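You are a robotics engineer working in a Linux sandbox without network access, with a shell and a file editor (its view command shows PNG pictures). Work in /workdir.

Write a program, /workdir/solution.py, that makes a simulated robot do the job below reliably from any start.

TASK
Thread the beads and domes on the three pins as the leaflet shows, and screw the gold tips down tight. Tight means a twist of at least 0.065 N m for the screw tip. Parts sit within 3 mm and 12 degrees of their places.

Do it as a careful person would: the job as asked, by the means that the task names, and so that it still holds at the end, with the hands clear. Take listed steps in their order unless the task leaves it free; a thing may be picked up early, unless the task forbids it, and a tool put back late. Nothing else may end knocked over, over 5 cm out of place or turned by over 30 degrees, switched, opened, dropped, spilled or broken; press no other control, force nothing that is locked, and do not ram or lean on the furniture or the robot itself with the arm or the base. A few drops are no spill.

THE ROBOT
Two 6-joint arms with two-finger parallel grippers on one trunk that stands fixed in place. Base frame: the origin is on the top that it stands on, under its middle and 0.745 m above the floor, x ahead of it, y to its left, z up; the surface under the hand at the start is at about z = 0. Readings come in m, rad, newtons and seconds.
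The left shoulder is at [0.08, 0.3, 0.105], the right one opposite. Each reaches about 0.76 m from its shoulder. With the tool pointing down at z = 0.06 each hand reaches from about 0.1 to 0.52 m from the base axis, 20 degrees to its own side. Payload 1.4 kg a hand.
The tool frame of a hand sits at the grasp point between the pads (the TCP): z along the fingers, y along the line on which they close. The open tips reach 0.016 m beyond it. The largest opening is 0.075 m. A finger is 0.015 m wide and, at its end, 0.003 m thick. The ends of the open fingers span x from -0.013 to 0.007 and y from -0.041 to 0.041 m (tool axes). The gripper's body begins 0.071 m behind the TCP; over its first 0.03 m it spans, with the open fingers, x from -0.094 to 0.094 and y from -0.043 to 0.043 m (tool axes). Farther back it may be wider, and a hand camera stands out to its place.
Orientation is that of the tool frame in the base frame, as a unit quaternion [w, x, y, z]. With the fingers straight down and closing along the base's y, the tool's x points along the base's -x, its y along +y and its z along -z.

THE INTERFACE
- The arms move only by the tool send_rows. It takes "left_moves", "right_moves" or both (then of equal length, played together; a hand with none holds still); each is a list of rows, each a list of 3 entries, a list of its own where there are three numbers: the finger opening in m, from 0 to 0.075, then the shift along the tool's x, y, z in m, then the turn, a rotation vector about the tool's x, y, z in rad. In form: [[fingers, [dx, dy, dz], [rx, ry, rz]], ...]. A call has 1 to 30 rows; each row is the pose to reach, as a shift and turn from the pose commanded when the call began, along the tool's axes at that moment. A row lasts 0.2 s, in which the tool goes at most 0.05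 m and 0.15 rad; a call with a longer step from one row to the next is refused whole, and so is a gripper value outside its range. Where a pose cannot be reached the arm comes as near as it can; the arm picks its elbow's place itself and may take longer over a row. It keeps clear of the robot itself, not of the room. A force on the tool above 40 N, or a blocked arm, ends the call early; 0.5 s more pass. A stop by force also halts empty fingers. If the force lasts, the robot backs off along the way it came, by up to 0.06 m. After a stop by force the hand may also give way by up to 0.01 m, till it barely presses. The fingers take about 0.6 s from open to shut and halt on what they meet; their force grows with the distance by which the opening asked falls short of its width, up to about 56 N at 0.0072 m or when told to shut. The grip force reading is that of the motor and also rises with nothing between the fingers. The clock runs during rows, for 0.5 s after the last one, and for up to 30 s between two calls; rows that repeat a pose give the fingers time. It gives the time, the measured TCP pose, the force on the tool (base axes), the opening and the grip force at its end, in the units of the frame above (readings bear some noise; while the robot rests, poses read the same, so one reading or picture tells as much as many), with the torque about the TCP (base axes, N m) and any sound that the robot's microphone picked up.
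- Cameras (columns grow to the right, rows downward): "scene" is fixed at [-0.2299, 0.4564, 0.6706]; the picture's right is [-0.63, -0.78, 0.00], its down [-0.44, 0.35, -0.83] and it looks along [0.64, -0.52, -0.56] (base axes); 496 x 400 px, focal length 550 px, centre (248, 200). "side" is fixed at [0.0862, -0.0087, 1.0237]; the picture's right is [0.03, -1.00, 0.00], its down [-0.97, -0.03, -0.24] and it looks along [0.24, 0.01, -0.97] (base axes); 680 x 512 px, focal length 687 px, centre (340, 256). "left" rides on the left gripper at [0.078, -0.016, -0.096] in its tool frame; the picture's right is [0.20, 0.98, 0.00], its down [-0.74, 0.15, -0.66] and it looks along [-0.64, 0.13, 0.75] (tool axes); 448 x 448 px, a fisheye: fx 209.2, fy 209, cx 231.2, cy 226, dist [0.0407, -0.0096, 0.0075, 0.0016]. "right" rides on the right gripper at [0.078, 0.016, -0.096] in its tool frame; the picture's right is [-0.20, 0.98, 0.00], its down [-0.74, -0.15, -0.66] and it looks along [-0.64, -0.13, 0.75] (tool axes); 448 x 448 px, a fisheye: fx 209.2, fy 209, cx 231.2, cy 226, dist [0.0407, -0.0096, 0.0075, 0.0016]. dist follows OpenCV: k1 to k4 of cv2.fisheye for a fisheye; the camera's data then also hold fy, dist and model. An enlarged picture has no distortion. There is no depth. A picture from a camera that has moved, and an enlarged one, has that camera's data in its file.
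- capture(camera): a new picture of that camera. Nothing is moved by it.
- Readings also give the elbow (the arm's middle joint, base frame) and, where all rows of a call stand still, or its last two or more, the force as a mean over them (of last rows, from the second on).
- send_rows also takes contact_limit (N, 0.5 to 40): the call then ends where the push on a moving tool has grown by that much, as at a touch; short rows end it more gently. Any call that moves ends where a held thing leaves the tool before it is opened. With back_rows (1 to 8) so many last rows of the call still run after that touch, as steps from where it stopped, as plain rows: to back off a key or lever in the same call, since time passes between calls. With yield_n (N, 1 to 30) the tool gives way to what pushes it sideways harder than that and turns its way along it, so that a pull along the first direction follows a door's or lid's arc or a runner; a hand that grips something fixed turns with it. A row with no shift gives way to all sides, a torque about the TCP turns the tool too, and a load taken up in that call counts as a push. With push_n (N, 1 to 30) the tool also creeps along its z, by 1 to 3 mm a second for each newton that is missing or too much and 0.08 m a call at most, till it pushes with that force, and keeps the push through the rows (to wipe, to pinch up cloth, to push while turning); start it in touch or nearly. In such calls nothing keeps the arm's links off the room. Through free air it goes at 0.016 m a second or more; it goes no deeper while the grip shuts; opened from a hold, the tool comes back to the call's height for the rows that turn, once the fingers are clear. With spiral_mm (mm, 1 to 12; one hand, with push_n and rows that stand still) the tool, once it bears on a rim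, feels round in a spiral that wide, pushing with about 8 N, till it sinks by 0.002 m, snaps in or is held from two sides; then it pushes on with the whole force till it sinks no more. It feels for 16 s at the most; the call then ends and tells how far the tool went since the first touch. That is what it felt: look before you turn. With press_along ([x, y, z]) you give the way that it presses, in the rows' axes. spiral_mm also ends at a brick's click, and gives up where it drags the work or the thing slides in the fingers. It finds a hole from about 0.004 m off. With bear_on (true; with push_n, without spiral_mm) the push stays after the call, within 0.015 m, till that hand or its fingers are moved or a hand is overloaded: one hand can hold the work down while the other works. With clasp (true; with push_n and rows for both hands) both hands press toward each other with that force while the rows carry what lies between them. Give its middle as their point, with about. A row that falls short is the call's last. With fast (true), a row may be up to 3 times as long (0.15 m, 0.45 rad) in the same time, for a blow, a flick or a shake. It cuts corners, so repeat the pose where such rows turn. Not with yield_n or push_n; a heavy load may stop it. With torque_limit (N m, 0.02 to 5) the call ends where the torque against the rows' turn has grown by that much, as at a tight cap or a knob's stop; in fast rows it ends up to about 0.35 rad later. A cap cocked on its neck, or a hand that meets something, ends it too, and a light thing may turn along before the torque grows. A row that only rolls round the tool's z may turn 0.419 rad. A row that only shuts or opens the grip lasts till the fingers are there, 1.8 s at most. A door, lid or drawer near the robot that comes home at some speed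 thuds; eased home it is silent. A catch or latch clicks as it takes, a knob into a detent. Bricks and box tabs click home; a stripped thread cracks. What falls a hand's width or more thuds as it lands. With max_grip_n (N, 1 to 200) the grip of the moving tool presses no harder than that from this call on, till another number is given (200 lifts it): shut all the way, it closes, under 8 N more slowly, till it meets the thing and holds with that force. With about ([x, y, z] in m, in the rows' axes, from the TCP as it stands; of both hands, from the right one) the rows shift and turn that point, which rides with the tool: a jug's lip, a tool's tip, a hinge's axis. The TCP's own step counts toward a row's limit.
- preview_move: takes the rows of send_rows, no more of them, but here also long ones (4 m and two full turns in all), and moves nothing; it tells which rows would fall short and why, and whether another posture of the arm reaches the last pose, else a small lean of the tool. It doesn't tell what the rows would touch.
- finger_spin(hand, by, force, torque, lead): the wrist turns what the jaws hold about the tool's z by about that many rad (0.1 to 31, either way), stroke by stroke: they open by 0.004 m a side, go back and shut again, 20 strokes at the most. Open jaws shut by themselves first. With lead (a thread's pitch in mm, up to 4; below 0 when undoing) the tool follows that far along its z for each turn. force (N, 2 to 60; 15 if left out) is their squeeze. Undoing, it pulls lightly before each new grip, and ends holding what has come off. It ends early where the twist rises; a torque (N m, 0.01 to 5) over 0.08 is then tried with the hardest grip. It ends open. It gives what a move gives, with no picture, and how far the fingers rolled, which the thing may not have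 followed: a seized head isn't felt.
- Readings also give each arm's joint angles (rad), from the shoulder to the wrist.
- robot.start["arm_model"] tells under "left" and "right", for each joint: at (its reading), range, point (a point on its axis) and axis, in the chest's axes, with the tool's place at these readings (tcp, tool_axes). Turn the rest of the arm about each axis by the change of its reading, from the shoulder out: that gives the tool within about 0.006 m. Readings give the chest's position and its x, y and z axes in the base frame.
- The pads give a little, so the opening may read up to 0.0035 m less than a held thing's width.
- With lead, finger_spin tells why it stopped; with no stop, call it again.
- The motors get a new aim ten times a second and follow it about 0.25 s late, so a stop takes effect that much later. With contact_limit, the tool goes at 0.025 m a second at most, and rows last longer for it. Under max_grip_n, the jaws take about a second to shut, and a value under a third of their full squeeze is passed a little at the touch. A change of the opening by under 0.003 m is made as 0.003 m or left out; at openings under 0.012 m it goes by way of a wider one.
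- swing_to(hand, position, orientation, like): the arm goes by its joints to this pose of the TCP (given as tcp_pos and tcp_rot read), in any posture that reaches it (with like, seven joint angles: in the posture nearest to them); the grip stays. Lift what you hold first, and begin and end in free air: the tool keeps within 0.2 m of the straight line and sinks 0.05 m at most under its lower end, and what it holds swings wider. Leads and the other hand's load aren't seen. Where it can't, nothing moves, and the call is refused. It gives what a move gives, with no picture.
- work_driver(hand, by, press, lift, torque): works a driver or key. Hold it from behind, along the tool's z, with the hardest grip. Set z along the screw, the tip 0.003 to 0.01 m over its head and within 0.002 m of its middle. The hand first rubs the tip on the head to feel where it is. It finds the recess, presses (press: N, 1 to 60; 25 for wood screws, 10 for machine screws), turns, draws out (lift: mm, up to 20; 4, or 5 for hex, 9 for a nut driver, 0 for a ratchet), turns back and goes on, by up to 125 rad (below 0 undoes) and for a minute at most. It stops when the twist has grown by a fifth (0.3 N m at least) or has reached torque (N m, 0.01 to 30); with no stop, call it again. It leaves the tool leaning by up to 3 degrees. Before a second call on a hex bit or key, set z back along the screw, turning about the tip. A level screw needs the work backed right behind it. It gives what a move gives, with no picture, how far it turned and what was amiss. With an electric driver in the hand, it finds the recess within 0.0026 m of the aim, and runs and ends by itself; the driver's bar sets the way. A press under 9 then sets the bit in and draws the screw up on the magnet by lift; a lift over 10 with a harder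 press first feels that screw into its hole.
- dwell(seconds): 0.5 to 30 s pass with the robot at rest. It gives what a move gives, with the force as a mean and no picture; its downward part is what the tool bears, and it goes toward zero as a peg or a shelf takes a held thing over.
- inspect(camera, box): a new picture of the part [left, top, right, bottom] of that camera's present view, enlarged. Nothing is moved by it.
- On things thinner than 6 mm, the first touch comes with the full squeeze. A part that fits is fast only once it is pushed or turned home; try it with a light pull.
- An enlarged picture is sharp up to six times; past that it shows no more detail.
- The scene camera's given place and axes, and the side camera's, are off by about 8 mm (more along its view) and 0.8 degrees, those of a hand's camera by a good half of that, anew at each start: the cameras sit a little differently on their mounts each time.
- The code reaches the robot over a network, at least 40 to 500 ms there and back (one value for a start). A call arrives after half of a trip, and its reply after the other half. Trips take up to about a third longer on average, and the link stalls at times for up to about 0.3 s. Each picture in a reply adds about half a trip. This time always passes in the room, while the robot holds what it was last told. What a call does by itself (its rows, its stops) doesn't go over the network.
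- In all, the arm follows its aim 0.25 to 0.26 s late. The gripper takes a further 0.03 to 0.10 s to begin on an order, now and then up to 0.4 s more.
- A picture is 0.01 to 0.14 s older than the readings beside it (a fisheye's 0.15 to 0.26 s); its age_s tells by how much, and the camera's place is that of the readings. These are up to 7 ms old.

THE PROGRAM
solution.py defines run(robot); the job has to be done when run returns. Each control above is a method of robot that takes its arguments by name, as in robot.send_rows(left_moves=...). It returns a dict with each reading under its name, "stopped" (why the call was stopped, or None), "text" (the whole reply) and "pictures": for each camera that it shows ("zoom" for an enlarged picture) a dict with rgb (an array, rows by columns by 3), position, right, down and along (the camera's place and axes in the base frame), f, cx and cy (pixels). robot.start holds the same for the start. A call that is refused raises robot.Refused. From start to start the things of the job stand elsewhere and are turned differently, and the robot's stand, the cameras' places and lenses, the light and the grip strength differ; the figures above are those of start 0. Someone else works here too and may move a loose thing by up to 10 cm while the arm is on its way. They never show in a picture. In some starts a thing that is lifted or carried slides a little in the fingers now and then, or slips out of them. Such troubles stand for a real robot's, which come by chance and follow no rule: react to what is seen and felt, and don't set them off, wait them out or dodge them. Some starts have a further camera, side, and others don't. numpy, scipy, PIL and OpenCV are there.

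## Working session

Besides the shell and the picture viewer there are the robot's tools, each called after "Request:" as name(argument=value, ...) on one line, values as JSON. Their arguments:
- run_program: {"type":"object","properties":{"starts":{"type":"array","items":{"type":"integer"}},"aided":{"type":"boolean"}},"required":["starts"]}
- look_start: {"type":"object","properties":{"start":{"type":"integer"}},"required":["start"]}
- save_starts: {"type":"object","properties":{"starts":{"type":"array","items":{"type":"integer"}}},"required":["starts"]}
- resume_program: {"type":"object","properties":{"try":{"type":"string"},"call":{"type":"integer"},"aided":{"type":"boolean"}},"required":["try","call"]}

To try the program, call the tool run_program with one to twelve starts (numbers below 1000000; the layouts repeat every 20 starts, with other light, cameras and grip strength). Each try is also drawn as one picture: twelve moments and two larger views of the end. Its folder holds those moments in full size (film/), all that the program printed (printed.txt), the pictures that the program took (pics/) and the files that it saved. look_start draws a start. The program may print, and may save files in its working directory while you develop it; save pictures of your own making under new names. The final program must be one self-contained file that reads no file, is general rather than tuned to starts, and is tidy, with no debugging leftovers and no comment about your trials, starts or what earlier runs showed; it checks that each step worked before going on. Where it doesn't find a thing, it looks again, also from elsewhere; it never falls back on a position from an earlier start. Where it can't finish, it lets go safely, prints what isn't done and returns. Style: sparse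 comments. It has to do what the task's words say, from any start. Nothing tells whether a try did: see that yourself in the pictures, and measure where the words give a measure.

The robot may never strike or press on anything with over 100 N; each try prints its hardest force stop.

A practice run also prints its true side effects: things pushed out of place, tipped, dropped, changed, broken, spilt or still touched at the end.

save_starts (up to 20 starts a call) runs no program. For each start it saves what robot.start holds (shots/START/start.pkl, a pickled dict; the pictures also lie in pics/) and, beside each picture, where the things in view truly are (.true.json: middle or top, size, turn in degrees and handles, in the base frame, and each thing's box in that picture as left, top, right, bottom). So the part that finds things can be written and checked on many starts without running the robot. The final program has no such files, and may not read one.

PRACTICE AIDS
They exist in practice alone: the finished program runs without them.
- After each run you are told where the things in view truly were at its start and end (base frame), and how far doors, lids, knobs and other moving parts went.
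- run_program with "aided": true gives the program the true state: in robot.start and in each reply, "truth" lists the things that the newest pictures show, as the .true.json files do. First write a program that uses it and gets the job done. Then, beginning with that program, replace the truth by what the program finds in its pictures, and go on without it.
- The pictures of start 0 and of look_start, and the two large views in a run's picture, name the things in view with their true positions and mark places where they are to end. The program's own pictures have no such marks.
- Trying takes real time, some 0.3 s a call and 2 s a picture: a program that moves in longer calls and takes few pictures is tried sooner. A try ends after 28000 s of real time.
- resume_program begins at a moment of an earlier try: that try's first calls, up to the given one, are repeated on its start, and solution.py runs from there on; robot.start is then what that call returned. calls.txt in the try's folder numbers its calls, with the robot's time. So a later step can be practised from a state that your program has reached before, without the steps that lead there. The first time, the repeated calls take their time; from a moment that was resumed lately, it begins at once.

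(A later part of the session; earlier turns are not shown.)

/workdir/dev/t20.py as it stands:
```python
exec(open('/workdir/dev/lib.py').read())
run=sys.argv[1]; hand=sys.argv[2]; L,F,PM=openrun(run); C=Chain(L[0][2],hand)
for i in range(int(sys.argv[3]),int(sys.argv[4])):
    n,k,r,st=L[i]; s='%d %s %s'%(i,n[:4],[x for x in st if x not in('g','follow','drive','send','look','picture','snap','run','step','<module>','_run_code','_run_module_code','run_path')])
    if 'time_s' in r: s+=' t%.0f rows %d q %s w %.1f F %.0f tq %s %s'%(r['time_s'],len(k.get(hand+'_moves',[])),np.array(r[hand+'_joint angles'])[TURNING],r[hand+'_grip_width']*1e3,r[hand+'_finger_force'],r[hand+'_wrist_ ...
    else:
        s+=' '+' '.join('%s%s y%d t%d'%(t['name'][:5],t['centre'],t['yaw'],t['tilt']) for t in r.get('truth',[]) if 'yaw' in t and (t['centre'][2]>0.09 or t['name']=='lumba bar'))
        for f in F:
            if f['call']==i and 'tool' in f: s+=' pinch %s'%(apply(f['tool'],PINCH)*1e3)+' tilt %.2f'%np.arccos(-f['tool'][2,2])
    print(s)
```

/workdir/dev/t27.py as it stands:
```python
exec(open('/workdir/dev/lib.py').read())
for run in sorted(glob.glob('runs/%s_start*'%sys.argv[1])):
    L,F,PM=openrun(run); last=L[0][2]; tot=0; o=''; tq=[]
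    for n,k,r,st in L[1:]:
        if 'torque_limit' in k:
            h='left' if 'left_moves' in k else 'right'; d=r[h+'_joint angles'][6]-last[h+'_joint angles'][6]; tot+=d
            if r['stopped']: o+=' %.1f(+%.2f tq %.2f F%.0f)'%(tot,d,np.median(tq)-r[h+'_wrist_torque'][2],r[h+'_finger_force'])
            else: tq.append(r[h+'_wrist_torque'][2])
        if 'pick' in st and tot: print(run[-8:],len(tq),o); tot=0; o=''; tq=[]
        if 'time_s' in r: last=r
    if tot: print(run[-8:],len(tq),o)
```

Request:
run_program(starts=[132,133,134,135,136,137,138,139,140,141,144,151])

```text
start 132: the program ran to its end; ended at 1301 s after 663 calls; force stops 0; side effects: none; picture: runs/020_start132/film.png
truly, at the start (base frame, m): spacer bead middle [0.223, 0.11, 0.023], turned -95.0 degrees; silk bead middle [0.282, 0.104, 0.028], turned -95.0 degrees; small dome middle [0.353, 0.108, 0.027], turned -95.0 degrees; spacer bead middle [0.227, 0.155, 0.023], turned -95.0 degrees; silk bead middle [0.287, 0.149, 0.028], turned -95.0 degrees; small dome middle [0.33, -0.141, 0.027], turned -95.0 degrees; spacer bead middle [0.231, 0.199, 0.023], turned -95.0 degrees; silk bead middle [0.257, -0.17, 0.028], turned -95.0 degrees; pearl bead middle [0.253, -0.214, 0.026], turned -95.0 degrees; silk bead middle [0.261, -0.125, 0.028], turned -95.0 degrees; spacer bead middle [0.201, -0.119, 0.023], turned -95.0 degrees; large dome middle [0.359, 0.172, 0.028], turned -95.0 degrees; screw tip middle [0.324, -0.201, 0.03], turned -95.0 degrees; screw tip middle [0.32, -0.246, 0.03], turned -95.0 degrees; screw tip middle [0.193, -0.209, 0.03], turned -95.0 degrees; orange t-shirt middle [0.326, 0.426, 0.032], its own corners (two of the hem,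 then the upper outer ends) [[0.246, 0.429, 0.001], [0.319, 0.43, 0.001], [0.365, 0.323, 0.001], [0.278, 0.508, 0.001]], the middle of its top edge [0.407, 0.396, 0.005], 20% lying open
truly, at the end (base frame, m): spacer bead middle [0.266, 0.035, 0.05], turned 43.0 degrees; silk bead middle [0.266, 0.035, 0.063], turned 95.0 degrees; small dome middle [0.265, 0.035, 0.079], turned 81.0 degrees; spacer bead middle [0.262, -0.01, 0.05], turned -135.0 degrees; silk bead middle [0.262, -0.01, 0.093], turned -98.0 degrees; small dome middle [0.258, -0.055, 0.079], turned -73.0 degrees; spacer bead middle [0.261, -0.01, 0.105], turned -166.0 degrees; silk bead middle [0.262, -0.01, 0.063], turned -76.0 degrees; pearl bead middle [0.262, -0.01, 0.078], turned -37.0 degrees; silk bead middle [0.258, -0.055, 0.063], turned -82.0 degrees; spacer bead middle [0.258, -0.054, 0.05], turned -79.0 degrees; large dome middle [0.262, -0.01, 0.119], turned 2.0 degrees; screw tip middle [0.258, -0.055, 0.098], turned -74.0 degrees; screw tip middle [0.262, -0.01, 0.139], turned -96.0 degrees; screw tip middle [0.266, 0.035, 0.098], turned -39.0 degrees; orange t-shirt middle [0.326, 0.426, 0.032], its own corners (two of the hem, then the upper outer ends) [[0.246, 0.429, 0.001], [0.319, 0.43, 0.001], [0.365, 0.323, 0.001], [0.278, 0.508, 0.001]], the middle of its top edge [0.407, 0.396, 0.005], 20% lying open

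start 133: the program ran to its end; ended at 1293 s after 666 calls; force stops 0; side effects: none; picture: runs/020_start133/film.png
truly, at the start (base frame, m): spacer bead middle [0.199, 0.069, 0.023], turned -87.0 degrees; silk bead middle [0.258, 0.072, 0.028], turned -87.0 degrees; small dome middle [0.328, 0.087, 0.027], turned -87.0 degrees; spacer bead middle [0.196, 0.114, 0.023], turned -87.0 degrees; silk bead middle [0.256, 0.117, 0.028], turned -87.0 degrees; small dome middle [0.343, -0.163, 0.027], turned -87.0 degrees; spacer bead middle [0.193, 0.159, 0.023], turned -87.0 degrees; silk bead middle [0.275, -0.202, 0.028], turned -87.0 degrees; pearl bead middle [0.277, -0.247, 0.026], turned -87.0 degrees; silk bead middle [0.272, -0.157, 0.028], turned -87.0 degrees; spacer bead middle [0.212, -0.161, 0.023], turned -87.0 degrees; large dome middle [0.324, 0.151, 0.028], turned -87.0 degrees; screw tip middle [0.346, -0.223, 0.03], turned -87.0 degrees; screw tip middle [0.349, -0.268, 0.03], turned -87.0 degrees; screw tip middle [0.218, -0.251, 0.03], turned -87.0 degrees; orange t-shirt middle [0.252, 0.397, 0.032], its own corners (two of the hem, then the upper outer ends) [[0.173, 0.388, 0.001], [0.245, 0.4, 0.001], [0.307, 0.301, 0.001], [0.193, 0.471, 0.001]], the middle of its top edge [0.337, 0.379, 0.005], 20% lying open
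truly, at the end (base frame, m): spacer bead middle [0.253, 0.001, 0.05], turned -80.0 degrees; silk bead middle [0.253, 0.001, 0.063], turned -88.0 degrees; small dome middle [0.253, 0.001, 0.079], turned -92.0 degrees; spacer bead middle [0.255, -0.043, 0.05], turned -107.0 degrees; silk bead middle [0.255, -0.044, 0.093], turned -109.0 degrees; small dome middle [0.259, -0.088, 0.079], turned -69.0 degrees; spacer bead middle [0.255, -0.044, 0.105], turned -144.0 degrees; silk bead middle [0.255, -0.043, 0.063], turned -59.0 degrees; pearl bead middle [0.255, -0.044, 0.078], turned -48.0 degrees; silk bead middle [0.259, -0.088, 0.063], turned -75.0 degrees; spacer bead middle [0.259, -0.088, 0.05], turned -55.0 degrees; large dome middle [0.255, -0.043, 0.119], turned -118.0 degrees; screw tip middle [0.258, -0.088, 0.098], turned -65.0 degrees; screw tip middle [0.256, -0.043, 0.139], turned -85.0 degrees; screw tip middle [0.253, 0.002, 0.098], turned -21.0 degrees; orange t-shirt middle [0.252, 0.397, 0.032], its own corners (two of the hem, then the upper outer ends) [[0.173, 0.388, 0.001], [0.245, 0.4, 0.001], [0.307, 0.301, 0.001], [0.193, 0.471, 0.001]], the middle of its top edge [0.337, 0.379, 0.005], 20% lying open

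start 134: the program ran to its end; ended at 1274 s after 648 calls; force stops 0; side effects: none; picture: runs/020_start134/film.png
truly, at the start (base frame, m): spacer bead middle [0.21, 0.083, 0.023], turned -86.0 degrees; silk bead middle [0.27, 0.087, 0.028], turned -86.0 degrees; small dome middle [0.339, 0.102, 0.027], turned -86.0 degrees; spacer bead middle [0.207, 0.128, 0.023], turned -86.0 degrees; silk bead middle [0.267, 0.132, 0.028], turned -86.0 degrees; small dome middle [0.357, -0.147, 0.027], turned -86.0 degrees; spacer bead middle [0.204, 0.173, 0.023], turned -86.0 degrees; silk bead middle [0.289, -0.187, 0.028], turned -86.0 degrees; pearl bead middle [0.292, -0.232, 0.026], turned -86.0 degrees; silk bead middle [0.286, -0.142, 0.028], turned -86.0 degrees; spacer bead middle [0.226, -0.146, 0.023], turned -86.0 degrees; large dome middle [0.335, 0.167, 0.028], turned -86.0 degrees; screw tip middle [0.361, -0.207, 0.03], turned -86.0 degrees; screw tip middle [0.364, -0.252, 0.03], turned -86.0 degrees; screw tip middle [0.232, -0.236, 0.03], turned -86.0 degrees; orange t-shirt middle [0.261, 0.412, 0.032], its own corners (two of the hem, then the upper outer ends) [[0.182, 0.402, 0.001], [0.254, 0.415, 0.001], [0.317, 0.317, 0.001], [0.201, 0.485, 0.001]], the middle of its top edge [0.346, 0.395, 0.005], 20% lying open
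truly, at the end (base frame, m): spacer bead middle [0.265, 0.016, 0.05], turned 134.0 degrees; silk bead middle [0.265, 0.016, 0.063], turned -106.0 degrees; small dome middle [0.264, 0.017, 0.079], turned -37.0 degrees; spacer bead middle [0.268, -0.029, 0.05], turned -93.0 degrees; silk bead middle [0.268, -0.029, 0.093], turned -102.0 degrees; small dome middle [0.272, -0.073, 0.079], turned 80.0 degrees; spacer bead middle [0.268, -0.029, 0.105], turned -129.0 degrees; silk bead middle [0.268, -0.029, 0.063], turned -59.0 degrees; pearl bead middle [0.268, -0.028, 0.078], turned -49.0 degrees; silk bead middle [0.272, -0.073, 0.063], turned -16.0 degrees; spacer bead middle [0.272, -0.073, 0.05], turned -22.0 degrees; large dome middle [0.268, -0.029, 0.119], turned -10.0 degrees; screw tip middle [0.272, -0.073, 0.098], turned -63.0 degrees; screw tip middle [0.268, -0.028, 0.139], turned -80.0 degrees; screw tip middle [0.265, 0.017, 0.098], turned -25.0 degrees; orange t-shirt middle [0.261, 0.412, 0.032], its own corners (two of the hem, then the upper outer ends) [[0.182, 0.402, 0.001], [0.254, 0.415, 0.001], [0.317, 0.317, 0.001], [0.201, 0.485, 0.001]], the middle of its top edge [0.346, 0.395, 0.005], 20% lying open

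start 135: the program ran to its end; ended at 1247 s after 656 calls; force stops 0; side effects: none; picture: runs/020_start135/film.png
truly, at the start (base frame, m): spacer bead middle [0.238, 0.081, 0.023], turned -88.0 degrees; silk bead middle [0.298, 0.083, 0.028], turned -88.0 degrees; small dome middle [0.368, 0.095, 0.027], turned -88.0 degrees; spacer bead middle [0.237, 0.126, 0.023], turned -88.0 degrees; silk bead middle [0.296, 0.128, 0.028], turned -88.0 degrees; small dome middle [0.375, -0.155, 0.027], turned -88.0 degrees; spacer bead middle [0.235, 0.171, 0.023], turned -88.0 degrees; silk bead middle [0.306, -0.192, 0.028], turned -88.0 degrees; pearl bead middle [0.308, -0.237, 0.026], turned -88.0 degrees; silk bead middle [0.305, -0.147, 0.028], turned -88.0 degrees; spacer bead middle [0.245, -0.149, 0.023], turned -88.0 degrees; large dome middle [0.366, 0.16, 0.028], turned -88.0 degrees; screw tip middle [0.377, -0.215, 0.03], turned -88.0 degrees; screw tip middle [0.378, -0.26, 0.03], turned -88.0 degrees; screw tip middle [0.248, -0.239, 0.03], turned -88.0 degrees; orange t-shirt middle [0.301, 0.407, 0.032], its own corners (two of the hem, then the upper outer ends) [[0.222, 0.401, 0.001], [0.294, 0.411, 0.001], [0.353, 0.31, 0.001], [0.244, 0.483, 0.001]], the middle of its top edge [0.385, 0.387, 0.005], 20% lying open
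truly, at the end (base frame, m): spacer bead middle [0.29, 0.013, 0.05], turned 124.0 degrees; silk bead middle [0.29, 0.013, 0.063], turned -156.0 degrees; small dome middle [0.29, 0.013, 0.079], turned -72.0 degrees; spacer bead middle [0.291, -0.032, 0.05], turned -99.0 degrees; silk bead middle [0.292, -0.032, 0.093], turned -106.0 degrees; small dome middle [0.293, -0.076, 0.079], turned -14.0 degrees; spacer bead middle [0.291, -0.032, 0.105], turned -131.0 degrees; silk bead middle [0.291, -0.032, 0.063], turned -86.0 degrees; pearl bead middle [0.291, -0.032, 0.078], turned -53.0 degrees; silk bead middle [0.293, -0.076, 0.063], turned 72.0 degrees; spacer bead middle [0.293, -0.076, 0.05], turned 25.0 degrees; large dome middle [0.292, -0.031, 0.119], turned -37.0 degrees; screw tip middle [0.29, 0.013, 0.098], turned -56.0 degrees; screw tip middle [0.291, -0.032, 0.139], turned -83.0 degrees; screw tip middle [0.293, -0.077, 0.098], turned -51.0 degrees; orange t-shirt middle [0.301, 0.407, 0.032], its own corners (two of the hem, then the upper outer ends) [[0.222, 0.401, 0.001], [0.294, 0.411, 0.001], [0.353, 0.31, 0.001], [0.244, 0.483, 0.001]], the middle of its top edge [0.385, 0.387, 0.005], 20% lying open

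start 136: the program ran to its end; ended at 1485 s after 667 calls; force stops 0; side effects: none; picture: runs/020_start136/film.png
truly, at the start (base frame, m): spacer bead middle [0.24, 0.095, 0.023], turned -84.0 degrees; silk bead middle [0.299, 0.101, 0.028], turned -84.0 degrees; small dome middle [0.368, 0.118, 0.027], turned -84.0 degrees; spacer bead middle [0.235, 0.14, 0.023], turned -84.0 degrees; silk bead middle [0.295, 0.146, 0.028], turned -84.0 degrees; small dome middle [0.393, -0.131, 0.027], turned -84.0 degrees; spacer bead middle [0.231, 0.184, 0.023], turned -84.0 degrees; silk bead middle [0.327, -0.173, 0.028], turned -84.0 degrees; pearl bead middle [0.331, -0.218, 0.026], turned -84.0 degrees; silk bead middle [0.322, -0.128, 0.028], turned -84.0 degrees; spacer bead middle [0.262, -0.134, 0.023], turned -84.0 degrees; large dome middle [0.362, 0.182, 0.028], turned -84.0 degrees; screw tip middle [0.399, -0.191, 0.03], turned -84.0 degrees; screw tip middle [0.403, -0.236, 0.03], turned -84.0 degrees; screw tip middle [0.271, -0.224, 0.03], turned -84.0 degrees; orange t-shirt middle [0.28, 0.425, 0.032], its own corners (two of the hem, then the upper outer ends) [[0.202, 0.412, 0.001], [0.273, 0.428, 0.001], [0.339, 0.332, 0.001], [0.218, 0.496, 0.001]], the middle of its top edge [0.366, 0.411, 0.005], 20% lying open
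truly, at the end (base frame, m): spacer bead middle [0.296, 0.029, 0.05], turned -64.0 degrees; silk bead middle [0.296, 0.029, 0.063], turned -73.0 degrees; small dome middle [0.296, 0.029, 0.079], turned -66.0 degrees; spacer bead middle [0.301, -0.015, 0.05], turned -105.0 degrees; silk bead middle [0.301, -0.015, 0.093], turned -101.0 degrees; small dome middle [0.306, -0.06, 0.079], turned -48.0 degrees; spacer bead middle [0.301, -0.015, 0.105], turned -130.0 degrees; silk bead middle [0.301, -0.015, 0.063], turned -74.0 degrees; pearl bead middle [0.301, -0.015, 0.078], turned -51.0 degrees; silk bead middle [0.306, -0.06, 0.063], turned -65.0 degrees; spacer bead middle [0.306, -0.06, 0.05], turned -74.0 degrees; large dome middle [0.302, -0.015, 0.119], turned -101.0 degrees; screw tip middle [0.296, 0.03, 0.098], turned -51.0 degrees; screw tip middle [0.301, -0.015, 0.139], turned -81.0 degrees; screw tip middle [0.306, -0.06, 0.098], turned -57.0 degrees; orange t-shirt middle [0.28, 0.425, 0.032], its own corners (two of the hem, then the upper outer ends) [[0.202, 0.412, 0.001], [0.273, 0.428, 0.001], [0.339, 0.332, 0.001], [0.218, 0.496, 0.001]], the middle of its top edge [0.366, 0.411, 0.005], 20% lying open

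start 137: the program ran to its end; ended at 524 s after 316 calls; force stops 0; side effects: lb tip2 is still touched; picture: runs/020_start137/film.png
truly, at the start (base frame, m): spacer bead middle [0.278, 0.234, 0.023], turned -85.0 degrees; silk bead middle [0.338, 0.24, 0.028], turned -85.0 degrees; small dome middle [0.407, 0.257, 0.027], turned -85.0 degrees; spacer bead middle [0.274, 0.279, 0.023], turned -85.0 degrees; silk bead middle [0.334, 0.285, 0.028], turned -85.0 degrees; small dome middle [0.43, 0.008, 0.027], turned -85.0 degrees; spacer bead middle [0.27, 0.324, 0.023], turned -85.0 degrees; silk bead middle [0.364, -0.034, 0.028], turned -85.0 degrees; pearl bead middle [0.368, -0.078, 0.026], turned -85.0 degrees; silk bead middle [0.36, 0.011, 0.028], turned -85.0 degrees; spacer bead middle [0.3, 0.005, 0.023], turned -85.0 degrees; large dome middle [0.4, 0.321, 0.028], turned -85.0 degrees; screw tip middle [0.436, -0.052, 0.03], turned -85.0 degrees; screw tip middle [0.44, -0.097, 0.03], turned -85.0 degrees; screw tip middle [0.309, -0.084, 0.03], turned -85.0 degrees; lumba bar middle [0.339, 0.125, 0.076], turned -85.0 degrees
truly, at the end (base frame, m): spacer bead middle [0.334, 0.17, 0.05], turned -106.0 degrees; silk bead middle [0.335, 0.17, 0.063], turned -97.0 degrees; small dome middle [0.334, 0.17, 0.079], turned -101.0 degrees; spacer bead middle [0.274, 0.279, 0.023], turned -85.0 degrees; silk bead middle [0.334, 0.285, 0.028], turned -85.0 degrees; small dome middle [0.343, 0.08, 0.079], turned -78.0 degrees; spacer bead middle [0.27, 0.324, 0.023], turned -85.0 degrees; silk bead middle [0.364, -0.034, 0.028], turned -85.0 degrees; pearl bead middle [0.368, -0.078, 0.026], turned -85.0 degrees; silk bead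 middle [0.343, 0.081, 0.063], turned -77.0 degrees; spacer bead middle [0.343, 0.08, 0.05], turned -46.0 degrees; large dome middle [0.401, 0.321, 0.028], turned -85.0 degrees; screw tip middle [0.436, -0.052, 0.03], turned -85.0 degrees; screw tip middle [0.44, -0.097, 0.03], turned -85.0 degrees; screw tip middle [0.343, 0.08, 0.098], turned -180.0 degrees; lumba bar middle [0.339, 0.125, 0.076], turned -85.0 degrees
Gave up: the left arm cannot reach that high. Not done: screw tip on the right pin, screw tip on the left pin, spacer on the middle pin, yellow bead on the middle pin, pearl on the middle pin, red bead on the middle pin, spacer on the middle pin, pink dome on the middle pin, screw tip on the middle pin
The hands are not clear: the left arm cannot reach that high

start 138: the program ran to its end; ended at 1263 s after 666 calls; force stops 0; side effects: none; picture: runs/020_start138/film.png
truly, at the start (base frame, m): spacer bead middle [0.269, 0.051, 0.023], turned -89.0 degrees; silk bead middle [0.329, 0.052, 0.028], turned -89.0 degrees; small dome middle [0.399, 0.064, 0.027], turned -89.0 degrees; spacer bead middle [0.268, 0.096, 0.023], turned -89.0 degrees; silk bead middle [0.328, 0.097, 0.028], turned -89.0 degrees; small dome middle [0.405, -0.186, 0.027], turned -89.0 degrees; spacer bead middle [0.267, 0.141, 0.023], turned -89.0 degrees; silk bead middle [0.335, -0.222, 0.028], turned -89.0 degrees; pearl bead middle [0.336, -0.267, 0.026], turned -89.0 degrees; silk bead middle [0.334, -0.177, 0.028], turned -89.0 degrees; spacer bead middle [0.274, -0.179, 0.023], turned -89.0 degrees; large dome middle [0.398, 0.129, 0.028], turned -89.0 degrees; screw tip middle [0.406, -0.246, 0.03], turned -89.0 degrees; screw tip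 middle [0.407, -0.291, 0.03], turned -89.0 degrees; screw tip middle [0.276, -0.269, 0.03], turned -89.0 degrees; orange t-shirt middle [0.335, 0.377, 0.032], its own corners (two of the hem, then the upper outer ends) [[0.256, 0.371, 0.001], [0.328, 0.381, 0.001], [0.386, 0.279, 0.001], [0.279, 0.453, 0.001]], the middle of its top edge [0.419, 0.356, 0.005], 20% lying open
truly, at the end (base frame, m): spacer bead middle [0.321, -0.019, 0.05], turned 34.0 degrees; silk bead middle [0.321, -0.019, 0.063], turned 116.0 degrees; small dome middle [0.321, -0.019, 0.079], turned -2.0 degrees; spacer bead middle [0.322, -0.063, 0.05], turned -89.0 degrees; silk bead middle [0.322, -0.064, 0.093], turned -91.0 degrees; small dome middle [0.324, -0.109, 0.079], turned -9.0 degrees; spacer bead middle [0.322, -0.064, 0.105], turned -85.0 degrees; silk bead middle [0.322, -0.064, 0.063], turned -80.0 degrees; pearl bead middle [0.322, -0.064, 0.078], turned -19.0 degrees; silk bead middle [0.324, -0.109, 0.063], turned -47.0 degrees; spacer bead middle [0.324, -0.109, 0.05], turned -68.0 degrees; large dome middle [0.322, -0.064, 0.119], turned 59.0 degrees; screw tip middle [0.321, -0.018, 0.098], turned -53.0 degrees; screw tip middle [0.322, -0.063, 0.139], turned -98.0 degrees; screw tip middle [0.323, -0.108, 0.098], turned -51.0 degrees; orange t-shirt middle [0.335, 0.377, 0.032], its own corners (two of the hem, then the upper outer ends) [[0.256, 0.371, 0.001], [0.328, 0.381, 0.001], [0.386, 0.279, 0.001], [0.279, 0.453, 0.001]], the middle of its top edge [0.419, 0.356, 0.005], 20% lying open

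start 139: the program ran to its end; ended at 1625 s after 851 calls; force stops 0; side effects: none; picture: runs/020_start139/film.png
truly, at the start (base frame, m): spacer bead middle [0.277, 0.134, 0.023], turned -84.0 degrees; silk bead middle [0.337, 0.14, 0.028], turned -84.0 degrees; small dome middle [0.406, 0.157, 0.027], turned -84.0 degrees; spacer bead middle [0.273, 0.178, 0.023], turned -84.0 degrees; silk bead middle [0.332, 0.184, 0.028], turned -84.0 degrees; small dome middle [0.43, -0.092, 0.027], turned -84.0 degrees; spacer bead middle [0.268, 0.223, 0.023], turned -84.0 degrees; silk bead middle [0.364, -0.134, 0.028], turned -84.0 degrees; pearl bead middle [0.369, -0.179, 0.026], turned -84.0 degrees; silk bead middle [0.36, -0.089, 0.028], turned -84.0 degrees; spacer bead middle [0.3, -0.095, 0.023], turned -84.0 degrees; large dome middle [0.399, 0.221, 0.028], turned -84.0 degrees; screw tip middle [0.436, -0.152, 0.03], turned -84.0 degrees; screw tip middle [0.441, -0.197, 0.03], turned -84.0 degrees; screw tip middle [0.309, -0.185, 0.03], turned -84.0 degrees; orange t-shirt middle [0.318, 0.464, 0.032], its own corners (two of the hem, then the upper outer ends) [[0.239, 0.451, 0.001], [0.311, 0.467, 0.001], [0.376, 0.37, 0.001], [0.256, 0.535, 0.001]], the middle of its top edge [0.403, 0.449, 0.005], 20% lying open
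truly, at the end (base frame, m): spacer bead middle [0.334, 0.07, 0.05], turned -120.0 degrees; silk bead middle [0.334, 0.07, 0.063], turned -120.0 degrees; small dome middle [0.334, 0.07, 0.079], turned 21.0 degrees; spacer bead middle [0.339, 0.024, 0.05], turned -108.0 degrees; silk bead middle [0.338, 0.024, 0.093], turned -155.0 degrees; small dome middle [0.343, -0.02, 0.079], turned -6.0 degrees; spacer bead middle [0.338, 0.024, 0.105], turned 156.0 degrees; silk bead middle [0.338, 0.025, 0.063], turned -89.0 degrees; pearl bead middle [0.338, 0.025, 0.078], turned -116.0 degrees; silk bead middle [0.343, -0.02, 0.063], turned -55.0 degrees; spacer bead middle [0.344, -0.02, 0.05], turned -69.0 degrees; large dome middle [0.338, 0.024, 0.119], turned -173.0 degrees; screw tip middle [0.334, 0.069, 0.098], turned -54.0 degrees; screw tip middle [0.339, 0.025, 0.139], turned -92.0 degrees; screw tip middle [0.343, -0.02, 0.098], turned -78.0 degrees; orange t-shirt middle [0.318, 0.464, 0.032], its own corners (two of the hem, then the upper outer ends) [[0.239, 0.451, 0.001], [0.311, 0.467, 0.001], [0.376, 0.37, 0.001], [0.256, 0.535, 0.001]], the middle of its top edge [0.403, 0.449, 0.005], 20% lying open
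Gave up: the right hand does not settle on its aim. Not done: screw tip on the middle pin

start 140: the program ran to its end; ended at 1265 s after 706 calls; force stops 0; side effects: none; picture: runs/020_start140/film.png
truly, at the start (base frame, m): spacer bead middle [0.298, 0.088, 0.023], turned -86.0 degrees; silk bead middle [0.357, 0.092, 0.028], turned -86.0 degrees; small dome middle [0.427, 0.107, 0.027], turned -86.0 degrees; spacer bead middle [0.294, 0.133, 0.023], turned -86.0 degrees; silk bead middle [0.354, 0.137, 0.028], turned -86.0 degrees; small dome middle [0.444, -0.142, 0.027], turned -86.0 degrees; spacer bead middle [0.291, 0.178, 0.023], turned -86.0 degrees; silk bead middle [0.377, -0.182, 0.028], turned -86.0 degrees; pearl bead middle [0.38, -0.227, 0.026], turned -86.0 degrees; silk bead middle [0.374, -0.137, 0.028], turned -86.0 degrees; spacer bead middle [0.314, -0.142, 0.023], turned -86.0 degrees; large dome middle [0.422, 0.172, 0.028], turned -86.0 degrees; screw tip middle [0.449, -0.202, 0.03], turned -86.0 degrees; screw tip middle [0.452, -0.247, 0.03], turned -86.0 degrees; screw tip middle [0.32, -0.231, 0.03], turned -86.0 degrees; orange t-shirt middle [0.347, 0.417, 0.032], its own corners (two of the hem, then the upper outer ends) [[0.269, 0.407, 0.001], [0.34, 0.42, 0.001], [0.403, 0.322, 0.001], [0.287, 0.489, 0.001]], the middle of its top edge [0.433, 0.4, 0.005], 20% lying open
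truly, at the end (base frame, m): spacer bead middle [0.353, 0.021, 0.05], turned -64.0 degrees; silk bead middle [0.353, 0.021, 0.063], turned -61.0 degrees; small dome middle [0.353, 0.021, 0.079], turned -37.0 degrees; spacer bead middle [0.356, -0.024, 0.05], turned -98.0 degrees; silk bead middle [0.356, -0.024, 0.093], turned -100.0 degrees; small dome middle [0.359, -0.069, 0.079], turned 23.0 degrees; spacer bead middle [0.356, -0.024, 0.105], turned -97.0 degrees; silk bead middle [0.355, -0.024, 0.063], turned -66.0 degrees; pearl bead middle [0.355, -0.024, 0.078], turned -67.0 degrees; silk bead middle [0.359, -0.069, 0.063], turned 128.0 degrees; spacer bead middle [0.359, -0.069, 0.05], turned 61.0 degrees; large dome middle [0.356, -0.024, 0.119], turned -83.0 degrees; screw tip middle [0.352, 0.021, 0.098], turned -74.0 degrees; screw tip middle [0.356, -0.024, 0.139], turned -98.0 degrees; screw tip middle [0.359, -0.069, 0.098], turned -78.0 degrees; orange t-shirt middle [0.347, 0.417, 0.032], its own corners (two of the hem, then the upper outer ends) [[0.269, 0.407, 0.001], [0.34, 0.42, 0.001], [0.403, 0.322, 0.001], [0.287, 0.489, 0.001]], the middle of its top edge [0.433, 0.4, 0.005], 20% lying open

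start 141: the program ran to its end; ended at 1447 s after 736 calls; force stops 0; side effects: none; picture: runs/020_start141/film.png
truly, at the start (base frame, m): spacer bead middle [0.281, 0.113, 0.023], turned -85.0 degrees; silk bead middle [0.341, 0.119, 0.028], turned -85.0 degrees; small dome middle [0.409, 0.135, 0.027], turned -85.0 degrees; spacer bead middle [0.277, 0.158, 0.023], turned -85.0 degrees; silk bead middle [0.336, 0.163, 0.028], turned -85.0 degrees; small dome middle [0.433, -0.114, 0.027], turned -85.0 degrees; spacer bead middle [0.273, 0.203, 0.023], turned -85.0 degrees; silk bead middle [0.366, -0.155, 0.028], turned -85.0 degrees; pearl bead middle [0.37, -0.2, 0.026], turned -85.0 degrees; silk bead middle [0.362, -0.11, 0.028], turned -85.0 degrees; spacer bead middle [0.302, -0.116, 0.023], turned -85.0 degrees; large dome middle [0.403, 0.2, 0.028], turned -85.0 degrees; screw tip middle [0.438, -0.174, 0.03], turned -85.0 degrees; screw tip middle [0.442, -0.218, 0.03], turned -85.0 degrees; screw tip middle [0.311, -0.206, 0.03], turned -85.0 degrees; orange t-shirt middle [0.323, 0.443, 0.032], its own corners (two of the hem, then the upper outer ends) [[0.245, 0.431, 0.001], [0.316, 0.446, 0.001], [0.382, 0.349, 0.001], [0.262, 0.514, 0.001]], the middle of its top edge [0.409, 0.428, 0.005], 20% lying open
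truly, at the end (base frame, m): spacer bead middle [0.338, 0.047, 0.05], turned 172.0 degrees; silk bead middle [0.338, 0.047, 0.063], turned -122.0 degrees; small dome middle [0.337, 0.048, 0.079], turned -52.0 degrees; spacer bead middle [0.341, 0.002, 0.05], turned -95.0 degrees; silk bead middle [0.342, 0.002, 0.093], turned -86.0 degrees; small dome middle [0.346, -0.042, 0.079], turned -54.0 degrees; spacer bead middle [0.342, 0.002, 0.105], turned -101.0 degrees; silk bead middle [0.342, 0.003, 0.063], turned -72.0 degrees; pearl bead middle [0.342, 0.002, 0.078], turned -45.0 degrees; silk bead middle [0.346, -0.042, 0.063], turned -155.0 degrees; spacer bead middle [0.346, -0.042, 0.05], turned 117.0 degrees; large dome middle [0.342, 0.003, 0.119], turned 8.0 degrees; screw tip middle [0.337, 0.047, 0.098], turned -65.0 degrees; screw tip middle [0.342, 0.003, 0.139], turned -103.0 degrees; screw tip middle [0.346, -0.042, 0.098], turned -77.0 degrees; orange t-shirt middle [0.323, 0.443, 0.032], its own corners (two of the hem, then the upper outer ends) [[0.245, 0.431, 0.001], [0.316, 0.446, 0.001], [0.382, 0.349, 0.001], [0.262, 0.514, 0.001]], the middle of its top edge [0.409, 0.428, 0.005], 20% lying open

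start 144: the program ran to its end; ended at 1522 s after 656 calls; force stops 0; side effects: none; picture: runs/020_start144/film.png
truly, at the start (base frame, m): spacer bead middle [0.255, 0.079, 0.023], turned -96.0 degrees; silk bead middle [0.314, 0.073, 0.028], turned -96.0 degrees; small dome middle [0.385, 0.075, 0.027], turned -96.0 degrees; spacer bead middle [0.26, 0.124, 0.023], turned -96.0 degrees; silk bead middle [0.319, 0.117, 0.028], turned -96.0 degrees; small dome middle [0.358, -0.174, 0.027], turned -96.0 degrees; spacer bead middle [0.265, 0.169, 0.023], turned -96.0 degrees; silk bead middle [0.284, -0.201, 0.028], turned -96.0 degrees; pearl bead middle [0.279, -0.246, 0.026], turned -96.0 degrees; silk bead middle [0.289, -0.156, 0.028], turned -96.0 degrees; spacer bead middle [0.23, -0.15, 0.023], turned -96.0 degrees; large dome middle [0.392, 0.139, 0.028], turned -96.0 degrees; screw tip middle [0.351, -0.233, 0.03], turned -96.0 degrees; screw tip middle [0.346, -0.278, 0.03], turned -96.0 degrees; screw tip middle [0.22, -0.239, 0.03], turned -96.0 degrees; orange t-shirt middle [0.363, 0.394, 0.032], its own corners (two of the hem, then the upper outer ends) [[0.283, 0.398, 0.001], [0.356, 0.398, 0.001], [0.401, 0.29, 0.001], [0.317, 0.476, 0.001]], the middle of its top edge [0.443, 0.362, 0.005], 20% lying open
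truly, at the end (base frame, m): spacer bead middle [0.297, 0.003, 0.05], turned 112.0 degrees; silk bead middle [0.297, 0.003, 0.063], turned -132.0 degrees; small dome middle [0.296, 0.003, 0.079], turned -168.0 degrees; spacer bead middle [0.292, -0.041, 0.05], turned -109.0 degrees; silk bead middle [0.292, -0.042, 0.093], turned -106.0 degrees; small dome middle [0.287, -0.086, 0.079], turned -11.0 degrees; spacer bead middle [0.292, -0.042, 0.105], turned -106.0 degrees; silk bead middle [0.292, -0.041, 0.063], turned -73.0 degrees; pearl bead middle [0.292, -0.042, 0.078], turned -33.0 degrees; silk bead middle [0.288, -0.086, 0.063], turned -59.0 degrees; spacer bead middle [0.288, -0.087, 0.05], turned -53.0 degrees; large dome middle [0.293, -0.041, 0.119], turned 49.0 degrees; screw tip middle [0.287, -0.086, 0.098], turned -75.0 degrees; screw tip middle [0.292, -0.041, 0.139], turned -97.0 degrees; screw tip middle [0.297, 0.003, 0.098], turned -37.0 degrees; orange t-shirt middle [0.363, 0.394, 0.032], its own corners (two of the hem, then the upper outer ends) [[0.283, 0.398, 0.001], [0.356, 0.398, 0.001], [0.401, 0.29, 0.001], [0.317, 0.476, 0.001]], the middle of its top edge [0.443, 0.362, 0.005], 20% lying open

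start 151: the program ran to its end; ended at 1355 s after 652 calls; force stops 0; side effects: none; picture: runs/020_start151/film.png
truly, at the start (base frame, m): spacer bead middle [0.215, 0.099, 0.023], turned -91.0 degrees; silk bead middle [0.275, 0.098, 0.028], turned -91.0 degrees; small dome middle [0.345, 0.106, 0.027], turned -91.0 degrees; spacer bead middle [0.216, 0.144, 0.023], turned -91.0 degrees; silk bead middle [0.276, 0.143, 0.028], turned -91.0 degrees; small dome middle [0.339, -0.144, 0.027], turned -91.0 degrees; spacer bead middle [0.217, 0.189, 0.023], turned -91.0 degrees; silk bead middle [0.268, -0.177, 0.028], turned -91.0 degrees; pearl bead middle [0.267, -0.222, 0.026], turned -91.0 degrees; silk bead middle [0.269, -0.132, 0.028], turned -91.0 degrees; spacer bead middle [0.209, -0.131, 0.023], turned -91.0 degrees; large dome middle [0.347, 0.171, 0.028], turned -91.0 degrees; screw tip middle [0.337, -0.204, 0.03], turned -91.0 degrees; screw tip middle [0.336, -0.249, 0.03], turned -91.0 degrees; screw tip middle [0.207, -0.221, 0.03], turned -91.0 degrees; orange t-shirt middle [0.296, 0.422, 0.032], its own corners (two of the hem, then the upper outer ends) [[0.217, 0.419, 0.001], [0.289, 0.426, 0.001], [0.342, 0.322, 0.001], [0.243, 0.5, 0.001]], the middle of its top edge [0.379, 0.397, 0.005], 20% lying open
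truly, at the end (base frame, m): spacer bead middle [0.263, 0.028, 0.05], turned 31.0 degrees; silk bead middle [0.263, 0.028, 0.063], turned 82.0 degrees; small dome middle [0.263, 0.028, 0.079], turned -76.0 degrees; spacer bead middle [0.262, -0.017, 0.05], turned -139.0 degrees; silk bead middle [0.262, -0.017, 0.093], turned -115.0 degrees; small dome middle [0.261, -0.062, 0.079], turned -73.0 degrees; spacer bead middle [0.262, -0.017, 0.105], turned -159.0 degrees; silk bead middle [0.263, -0.017, 0.063], turned -84.0 degrees; pearl bead middle [0.262, -0.017, 0.078], turned -47.0 degrees; silk bead middle [0.261, -0.062, 0.063], turned -82.0 degrees; spacer bead middle [0.261, -0.062, 0.05], turned -87.0 degrees; large dome middle [0.262, -0.018, 0.119], turned -84.0 degrees; screw tip middle [0.261, -0.062, 0.098], turned -76.0 degrees; screw tip middle [0.262, -0.017, 0.139], turned -91.0 degrees; screw tip middle [0.263, 0.028, 0.098], turned -35.0 degrees; orange t-shirt middle [0.296, 0.422, 0.032], its own corners (two of the hem, then the upper outer ends) [[0.217, 0.419, 0.001], [0.289, 0.426, 0.001], [0.342, 0.322, 0.001], [0.243, 0.5, 0.001]], the middle of its top edge [0.379, 0.397, 0.005], 20% lying open
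```

```bash
cd /workdir; grep -n "TROUBLE\|False\|out of reach\|KIT PUT\|Traceback" runs/020_*/notes.txt | cut -c15-220 | head -80; python3 dev/t27.py 020
```

```text
132/notes.txt:2:4 t=4 KIT PUT [265.1 -5.4] -5.0
132/notes.txt:106:444 t=866   sees pearl False 0.37/34 [0.0 -0.2 -0.1]
133/notes.txt:2:4 t=4 KIT PUT [263.5 -39.5] 3.3
133/notes.txt:80:372 t=762   TEXT right hand out of reach, approached as far as the arm can: row 3 (row 3: joint 4 at its end (1 is at the shoulder); short by 0.004 m and 0.0 rad)
133/notes.txt:99:432 t=842   sees pearl False 0.42/39 [0.1 -0.2 -0.1]
133/notes.txt:102:447 t=865 TROUBLE the pearl is not seen in the right hand
134/notes.txt:2:4 t=4 KIT PUT [273.1 -43.0] 4.4
135/notes.txt:4:4 t=4 KIT PUT [296.9 -31.4] 3.1
135/notes.txt:358:419 t=814   sees pearl False 0.46/46 [0.1 0.0 0.0]
136/notes.txt:2:4 t=4 KIT PUT [302.9 -16.5] 5.5
136/notes.txt:102:443 t=984   sees pearl False 0.42/42 [0.1 0.0 -0.0]
137/notes.txt:2:4 t=4 KIT PUT [341.3 126.4] 5.7
137/notes.txt:69:274 t=474   TEXT left hand out of reach, approached as far as the arm can: row 1 (row 1: joint 4, 6 at its end (1 is at the shoulder); short by 0.004 m and 0.052 rad)
137/notes.txt:70:278 t=478   TEXT left hand out of reach, approached as far as the arm can: row 1 (row 1: joint 4, 6 at its end (1 is at the shoulder); short by 0.006 m and 0.035 rad)
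137/notes.txt:72:283 t=483   TEXT left hand out of reach, approached as far as the arm can: row 1 (row 1: joint 4, 6 at its end (1 is at the shoulder); short by 0.003 m and 0.017 rad)
137/notes.txt:73:284 t=484   TEXT left hand out of reach, approached as far as the arm can: row 1 (row 1: joint 4, 6 at its end (1 is at the shoulder); short by 0.004 m and 0.017 rad)
137/notes.txt:77:302 t=502   TEXT left hand out of reach, approached as far as the arm can: row 1 (row 1: joint 6 at its end (1 is at the shoulder); short by 0.005 m and 0.14 rad)
137/notes.txt:78:304 t=510   TEXT left hand out of reach, approached as far as the arm can: row 10 (row 10: joint 6 at its end (1 is at the shoulder); short by 0.001 m and 0.087 rad)
137/notes.txt:79:307 t=516   TEXT left hand out of reach, approached as far as the arm can: row 10 (row 10: joint 4, 6 at its end (1 is at the shoulder); short by 0.002 m and 0.122 rad)
137/notes.txt:80:308 t=517   TEXT left hand out of reach, approached as far as the arm can: row 1 (row 1: joint 4, 6 at its end (1 is at the shoulder); short by 0.002 m and 0.105 rad)
137/notes.txt:82:314 t=522 TROUBLE the left hand does not settle on its aim
137/notes.txt:83:315 t=524   TEXT left hand out of reach, approached as far as the arm can: row 1 (row 1: joint 4, 6 at its end (1 is at the shoulder); short by 0.012 m and 0.035 rad)
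137/notes.txt:84:315 t=524 TROUBLE the left arm cannot reach that high
137/notes.txt:85:316 t=524 TROUBLE the left arm cannot reach that high
138/notes.txt:2:4 t=4 KIT PUT [324.2 -64.8] 1.3
138/notes.txt:99:437 t=838   sees pearl False 0.24/22 [-0.1 -0.1 -0.1]
139/notes.txt:2:4 t=4 KIT PUT [340.0 21.9] 5.6
139/notes.txt:80:410 t=811   TEXT right hand out of reach, approached as far as the arm can: row 1 (row 1: joint 4 at its end (1 is at the shoulder); short by 0.005 m and 0.07 rad)
139/notes.txt:100:478 t=898   sees pearl False 0.48/46 [0.0 -0.1 -0.3]
139/notes.txt:149:637 t=1140   TEXT right hand out of reach, approached as far as the arm can: row 17 (row 17: joint 4 at its end (1 is at the shoulder); short by 0.002 m and 0.052 rad)
139/notes.txt:151:771 t=1486 TROUBLE the tip on the middle pin does not get tight
139/notes.txt:154:779 t=1505   TEXT right hand out of reach, approached as far as the arm can: row 19 (row 19: joint 4 at its end (1 is at the shoulder); short by 0.01 m and 0.087 rad)
139/notes.txt:155:782 t=1507 TROUBLE the right hand does not settle on its aim
139/notes.txt:158:790 t=1528   TEXT right hand out of reach, approached as far as the arm can: row 20 (row 20: joint 4 at its end (1 is at the shoulder); short by 0.01 m and 0.122 rad)
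139/notes.txt:162:809 t=1548 TROUBLE the right hand does not settle on its aim
139/notes.txt:165:817 t=1570   TEXT right hand out of reach, approached as far as the arm can: row 20 (row 20: joint 4 at its end (1 is at the shoulder); short by 0.011 m and 0.122 rad)
139/notes.txt:168:836 t=1590 TROUBLE the right hand does not settle on its aim
139/notes.txt:171:844 t=1612   TEXT right hand out of reach, approached as far as the arm can: row 20 (row 20: joint 4 at its end (1 is at the shoulder); short by 0.009 m and 0.122 rad)
139/notes.txt:172:847 t=1614 TROUBLE the right hand does not settle on its aim
140/notes.txt:2:4 t=4 KIT PUT [354.7 -29.7] 4.1
141/notes.txt:4:4 t=4 KIT PUT [340.1 -4.5] 4.9
144/notes.txt:2:4 t=5 KIT PUT [294.7 -42.7] -6.4
151/notes.txt:2:4 t=4 KIT PUT [270.4 -5.9] -0.8
start132 13  38.4(+2.83 tq 0.12 F32) 38.6(+0.25 tq 0.24 F33)
start132 14  38.6(+0.31 tq 0.27 F33) 38.7(+0.15 tq 0.26 F32)
start132 14  38.9(+0.55 tq 0.22 F32) 39.1(+0.15 tq 0.25 F32)
start133 14  39.0(+0.48 tq 0.17 F33) 39.5(+0.57 tq 0.17 F34)
start133 14  39.3(+1.00 tq 0.22 F31) 39.5(+0.15 tq 0.21 F32)
start133 14  39.4(+0.92 tq 0.15 F34) 40.5(+1.06 tq 0.20 F31)
start134 14  38.9(+0.45 tq 0.15 F33) 39.4(+0.48 tq 0.19 F35)
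start134 14  39.3(+0.95 tq 0.28 F33) 39.4(+0.12 tq 0.24 F33)
start134 14  39.3(+0.78 tq 0.30 F34) 40.2(+0.90 tq 0.28 F32)
start135 14  38.7(+0.24 tq 0.26 F34) 39.0(+0.25 tq 0.29 F34)
start135 14  38.8(+0.41 tq 0.21 F33) 39.3(+0.47 tq 0.25 F32)
start135 14  39.0(+0.48 tq 0.25 F33) 39.4(+0.40 tq 0.25 F32)
start136 14  38.7(+0.32 tq 0.17 F32) 39.1(+0.36 tq 0.23 F33)
start136 14  38.7(+0.39 tq 0.20 F32) 38.9(+0.19 tq 0.24 F33)
start136 15  38.9(+0.62 tq 0.17 F33) 39.2(+0.29 tq 0.23 F32)
start137 15  -38.7(+-0.28 tq 0.30 F40) -38.8(+-0.16 tq 0.25 F40) -39.0(+-0.19 tq 0.23 F40)
start138 14  38.9(+0.46 tq 0.22 F36) 39.0(+0.17 tq 0.22 F38)
start138 14  38.6(+0.27 tq 0.21 F40) 38.8(+0.21 tq 0.17 F39)
start138 14  39.6(+1.05 tq 0.18 F38) 39.7(+0.11 tq 0.17 F38)
start139 14  38.4(+0.27 tq 0.21 F39) 38.7(+0.25 tq 0.23 F37)
start139 19  44.7(+0.10 tq 0.17 F37) 44.7(+0.03 tq 0.22 F40)
start139 32 
start140 14  38.7(+0.26 tq 0.24 F33) 38.9(+0.15 tq 0.24 F31)
start140 14  39.2(+0.77 tq 0.24 F33) 39.4(+0.22 tq 0.28 F34)
start140 16  39.7(+1.99 tq 0.20 F30) 39.8(+0.11 tq 0.28 F32)
start141 14  38.6(+0.23 tq 0.27 F40) 38.8(+0.18 tq 0.25 F37)
start141 14  38.5(+0.13 tq 0.27 F40) 38.6(+0.13 tq 0.25 F39)
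start141 18  39.1(+0.31 tq 0.20 F38) 39.3(+0.13 tq 0.28 F39)
start144 14  39.0(+0.66 tq 0.23 F34) 39.3(+0.30 tq 0.26 F33)
start144 14  38.4(+0.23 tq 0.24 F30) 38.6(+0.18 tq 0.27 F33)
start144 14  39.4(+1.03 tq 0.23 F34) 39.5(+0.16 tq 0.24 F32)
start151 14  39.1(+0.71 tq 0.23 F34) 40.0(+0.92 tq 0.20 F32)
start151 14  38.5(+0.23 tq 0.23 F34) 38.8(+0.30 tq 0.24 F33)
start151 14  38.9(+0.59 tq 0.21 F34) 39.1(+0.20 tq 0.20 F32)
```

```bash
cd /workdir && sed -n '72,84p;138,156p' runs/020_start139/notes.txt | cut -c1-150; python3 dev/t20.py runs/020_start139 right 634 775 | grep -v "grip" | awk 'NR<8 || NR>50 && NR<72 || NR>92' | cut -c1-190
```

```text
280 t=492   gap [-0.1 0.6 5.4] lean [1.5 -0.5] 0.77/218 0.90/47
282 t=495   gap [0.1 0.2 -4.4] lean [1.8 0.1] 0.78/200 0.91/50
319 t=588   shift [0.4 -2.6 2.3]
333 t=621   shift [0.7 -2.8 2.3]
340 t=628   shift [2.7 0.7 0.6]
355 t=662   shift [-0.8 -1.4 3.0]
360 t=667   shift [1.1 0.6 -2.8]
408 t=809   TEXT stopped in row 3 (right hand): the torque grew by the amount asked; the commanded pose is now the measured one
410 t=811   TEXT right hand out of reach, approached as far as the arm can: row 1 (row 1: joint 4 at its end (1 is at the shoulder); short by 0.005 m 
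415 t=815   TEXT stopped in row 3 (right hand): the torque grew by the amount asked; the commanded pose is now the measured one
420 t=820   sees tip True 0.83/65 [0.0 -0.3 -0.1]
424 t=830 PLAN spacer middle left [-50.0 160.0 19.0] tilt 0.40 slid -1.0
427 t=834   sees spacer True 0.95/56 [0.0 -0.0 0.1]
580 t=1024   gap [0.1 0.5 4.1] lean [0.8 -0.4] 0.71/317 0.99/116
582 t=1026   gap [1.0 0.3 -6.6] lean [1.8 -1.6] 0.70/299 0.98/126
586 t=1030   sees pink True 0.93/178 [0.1 -0.3 -1.1]
588 t=1035 PLAN tip middle right [80.0 -230.0 19.0] tilt 0.30 slid -0.3
591 t=1039   sees tip True 0.85/68 [0.0 0.0 0.1]
595 t=1044   shift [0.2 -0.7 3.6]
600 t=1049   held [0.9 -0.5 0.5] [-17.2 0.5] w 12.5 -> [1.2 -0.2 1.3] [-17.9 0.5] w 12.5 0.68/57
604 t=1056   gap [0.8 -0.1 2.8] lean [0.2 -0.2] 0.62/291 0.95/41
605 t=1057   shift [-1.0 0.1 0.2]
606 t=1057   gap [-0.2 -0.0 2.7] lean [0.6 -0.1] 0.64/299 0.95/41
608 t=1060   gap [0.3 0.1 -4.8] lean [1.3 0.6] 0.61/272 0.96/43
637 t=1140   TEXT right hand out of reach, approached as far as the arm can: row 17 (row 17: joint 4 at its end (1 is at the shoulder); short by 0.002
707 t=1311   shift [-2.9 1.4 -0.1]
771 t=1486 TROUBLE the tip on the middle pin does not get tight
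776 t=1496 calib right 0.85/288
777 t=1496 survey right True [340.0 21.9]
779 t=1505   TEXT right hand out of reach, approached as far as the arm can: row 19 (row 19: joint 4 at its end (1 is at the shoulder); short by 0.01 
782 t=1507 TROUBLE the right hand does not settle on its aim
787 t=1520 calib right 0.87/306
635 send ['screw', 'twist', 'go'] t1135 rows 20 q [0.85 0.65 0.86 1.52 1.8  0.94] w 12.0 F 40 tq [0.11, -0.01, 0.03] 
637 send ['screw', 'go'] t1140 rows 21 q [ 0.81  0.64  0.87  1.51  1.3  -0.97] w 22.0 F 0 tq [-0.01, -0.07, -0.06] 
638 capt ['screw', 'centre']  pinch [  0.36  -0.54 139.64] tilt 0.30
640 send ['screw', 'twist', 'go'] t1146 rows 21 q [0.85 0.64 0.87 1.52 1.81 1.  ] w 12.0 F 39 tq [-0.08, 0.03, 0.04] 
642 send ['screw', 'go'] t1153 rows 22 q [ 0.81  0.64  0.88  1.51  1.29 -1.  ] w 22.0 F 0 tq [-0.01, -0.09, -0.06] 
643 capt ['screw', 'centre']  pinch [ -1.26  -1.71 138.3 ] tilt 0.30
645 send ['screw', 'twist', 'go'] t1159 rows 21 q [0.85 0.64 0.87 1.52 1.81 1.01] w 12.0 F 37 tq [0.05, 0.0, 0.05] 
715 send ['screw', 'twist', 'go'] t1333 rows 22 q [0.86 0.63 0.89 1.51 1.82 1.01] w 12.3 F 36 tq [-0.04, 0.03, 0.08] 
717 send ['screw', 'go'] t1339 rows 22 q [ 0.81  0.64  0.87  1.52  1.29 -1.  ] w 22.2 F 0 tq [-0.01, -0.09, -0.03] 
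718 capt ['screw', 'centre']  pinch [ -0.5    0.03 140.22] tilt 0.30
720 send ['screw', 'twist', 'go'] t1347 rows 22 q [0.85 0.64 0.88 1.51 1.82 1.01] w 12.0 F 38 tq [0.03, -0.05, 0.09] 
722 send ['screw', 'go'] t1353 rows 22 q [ 0.81  0.64  0.87  1.52  1.29 -1.  ] w 22.0 F 0 tq [-0.02, -0.07, -0.06] 
723 capt ['screw', 'centre']  pinch [ -0.35  -0.93 140.99] tilt 0.31
725 send ['screw', 'twist', 'go'] t1360 rows 22 q [0.86 0.64 0.88 1.52 1.82 1.01] w 12.0 F 39 tq [-0.08, -0.06, 0.08] 
727 send ['screw', 'go'] t1366 rows 21 q [ 0.81  0.64  0.87  1.52  1.29 -1.  ] w 22.0 F 0 tq [-0.06, -0.07, -0.07] 
728 capt ['screw', 'centre']  pinch [  0.05  -1.78 141.49] tilt 0.31
730 send ['screw', 'twist', 'go'] t1373 rows 22 q [0.85 0.63 0.89 1.51 1.83 1.01] w 12.0 F 40 tq [0.06, 0.0, 0.15] 
732 send ['screw', 'go'] t1380 rows 22 q [ 0.81  0.64  0.87  1.52  1.29 -1.  ] w 22.0 F 0 tq [-0.01, -0.08, -0.03] 
733 capt ['screw', 'centre']  pinch [ -0.65  -1.29 140.99] tilt 0.31
735 send ['screw', 'twist', 'go'] t1388 rows 22 q [0.86 0.64 0.87 1.52 1.82 1.01] w 12.0 F 52 tq [0.06, 0.04, 0.16] 
737 send ['screw', 'go'] t1394 rows 21 q [ 0.81  0.64  0.86  1.52  1.29 -1.  ] w 22.0 F 0 tq [0.04, -0.11, -0.06] 
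738 capt ['screw', 'centre']  pinch [  0.14  -1.43 140.52] tilt 0.31
740 send ['screw', 'twist', 'go'] t1404 rows 22 q [0.85 0.63 0.89 1.51 1.82 1.  ] w 12.0 F 52 tq [0.05, -0.01, 0.23] 
742 send ['screw', 'go'] t1410 rows 22 q [ 0.81  0.65  0.85  1.52  1.29 -1.  ] w 22.0 F 0 tq [0.01, -0.08, -0.05] 
743 capt ['screw', 'centre']  pinch [  0.97  -0.29 140.  ] tilt 0.31
745 send ['screw', 'twist', 'go'] t1417 rows 22 q [0.85 0.63 0.89 1.5  1.82 1.  ] w 12.0 F 52 tq [-0.02, -0.05, 0.21] 
747 send ['screw', 'go'] t1423 rows 22 q [ 0.81  0.64  0.86  1.52  1.29 -0.99] w 22.0 F 0 tq [-0.05, -0.1, -0.02] 
748 capt ['screw', 'centre']  pinch [ -0.71  -1.78 140.82] tilt 0.31
```

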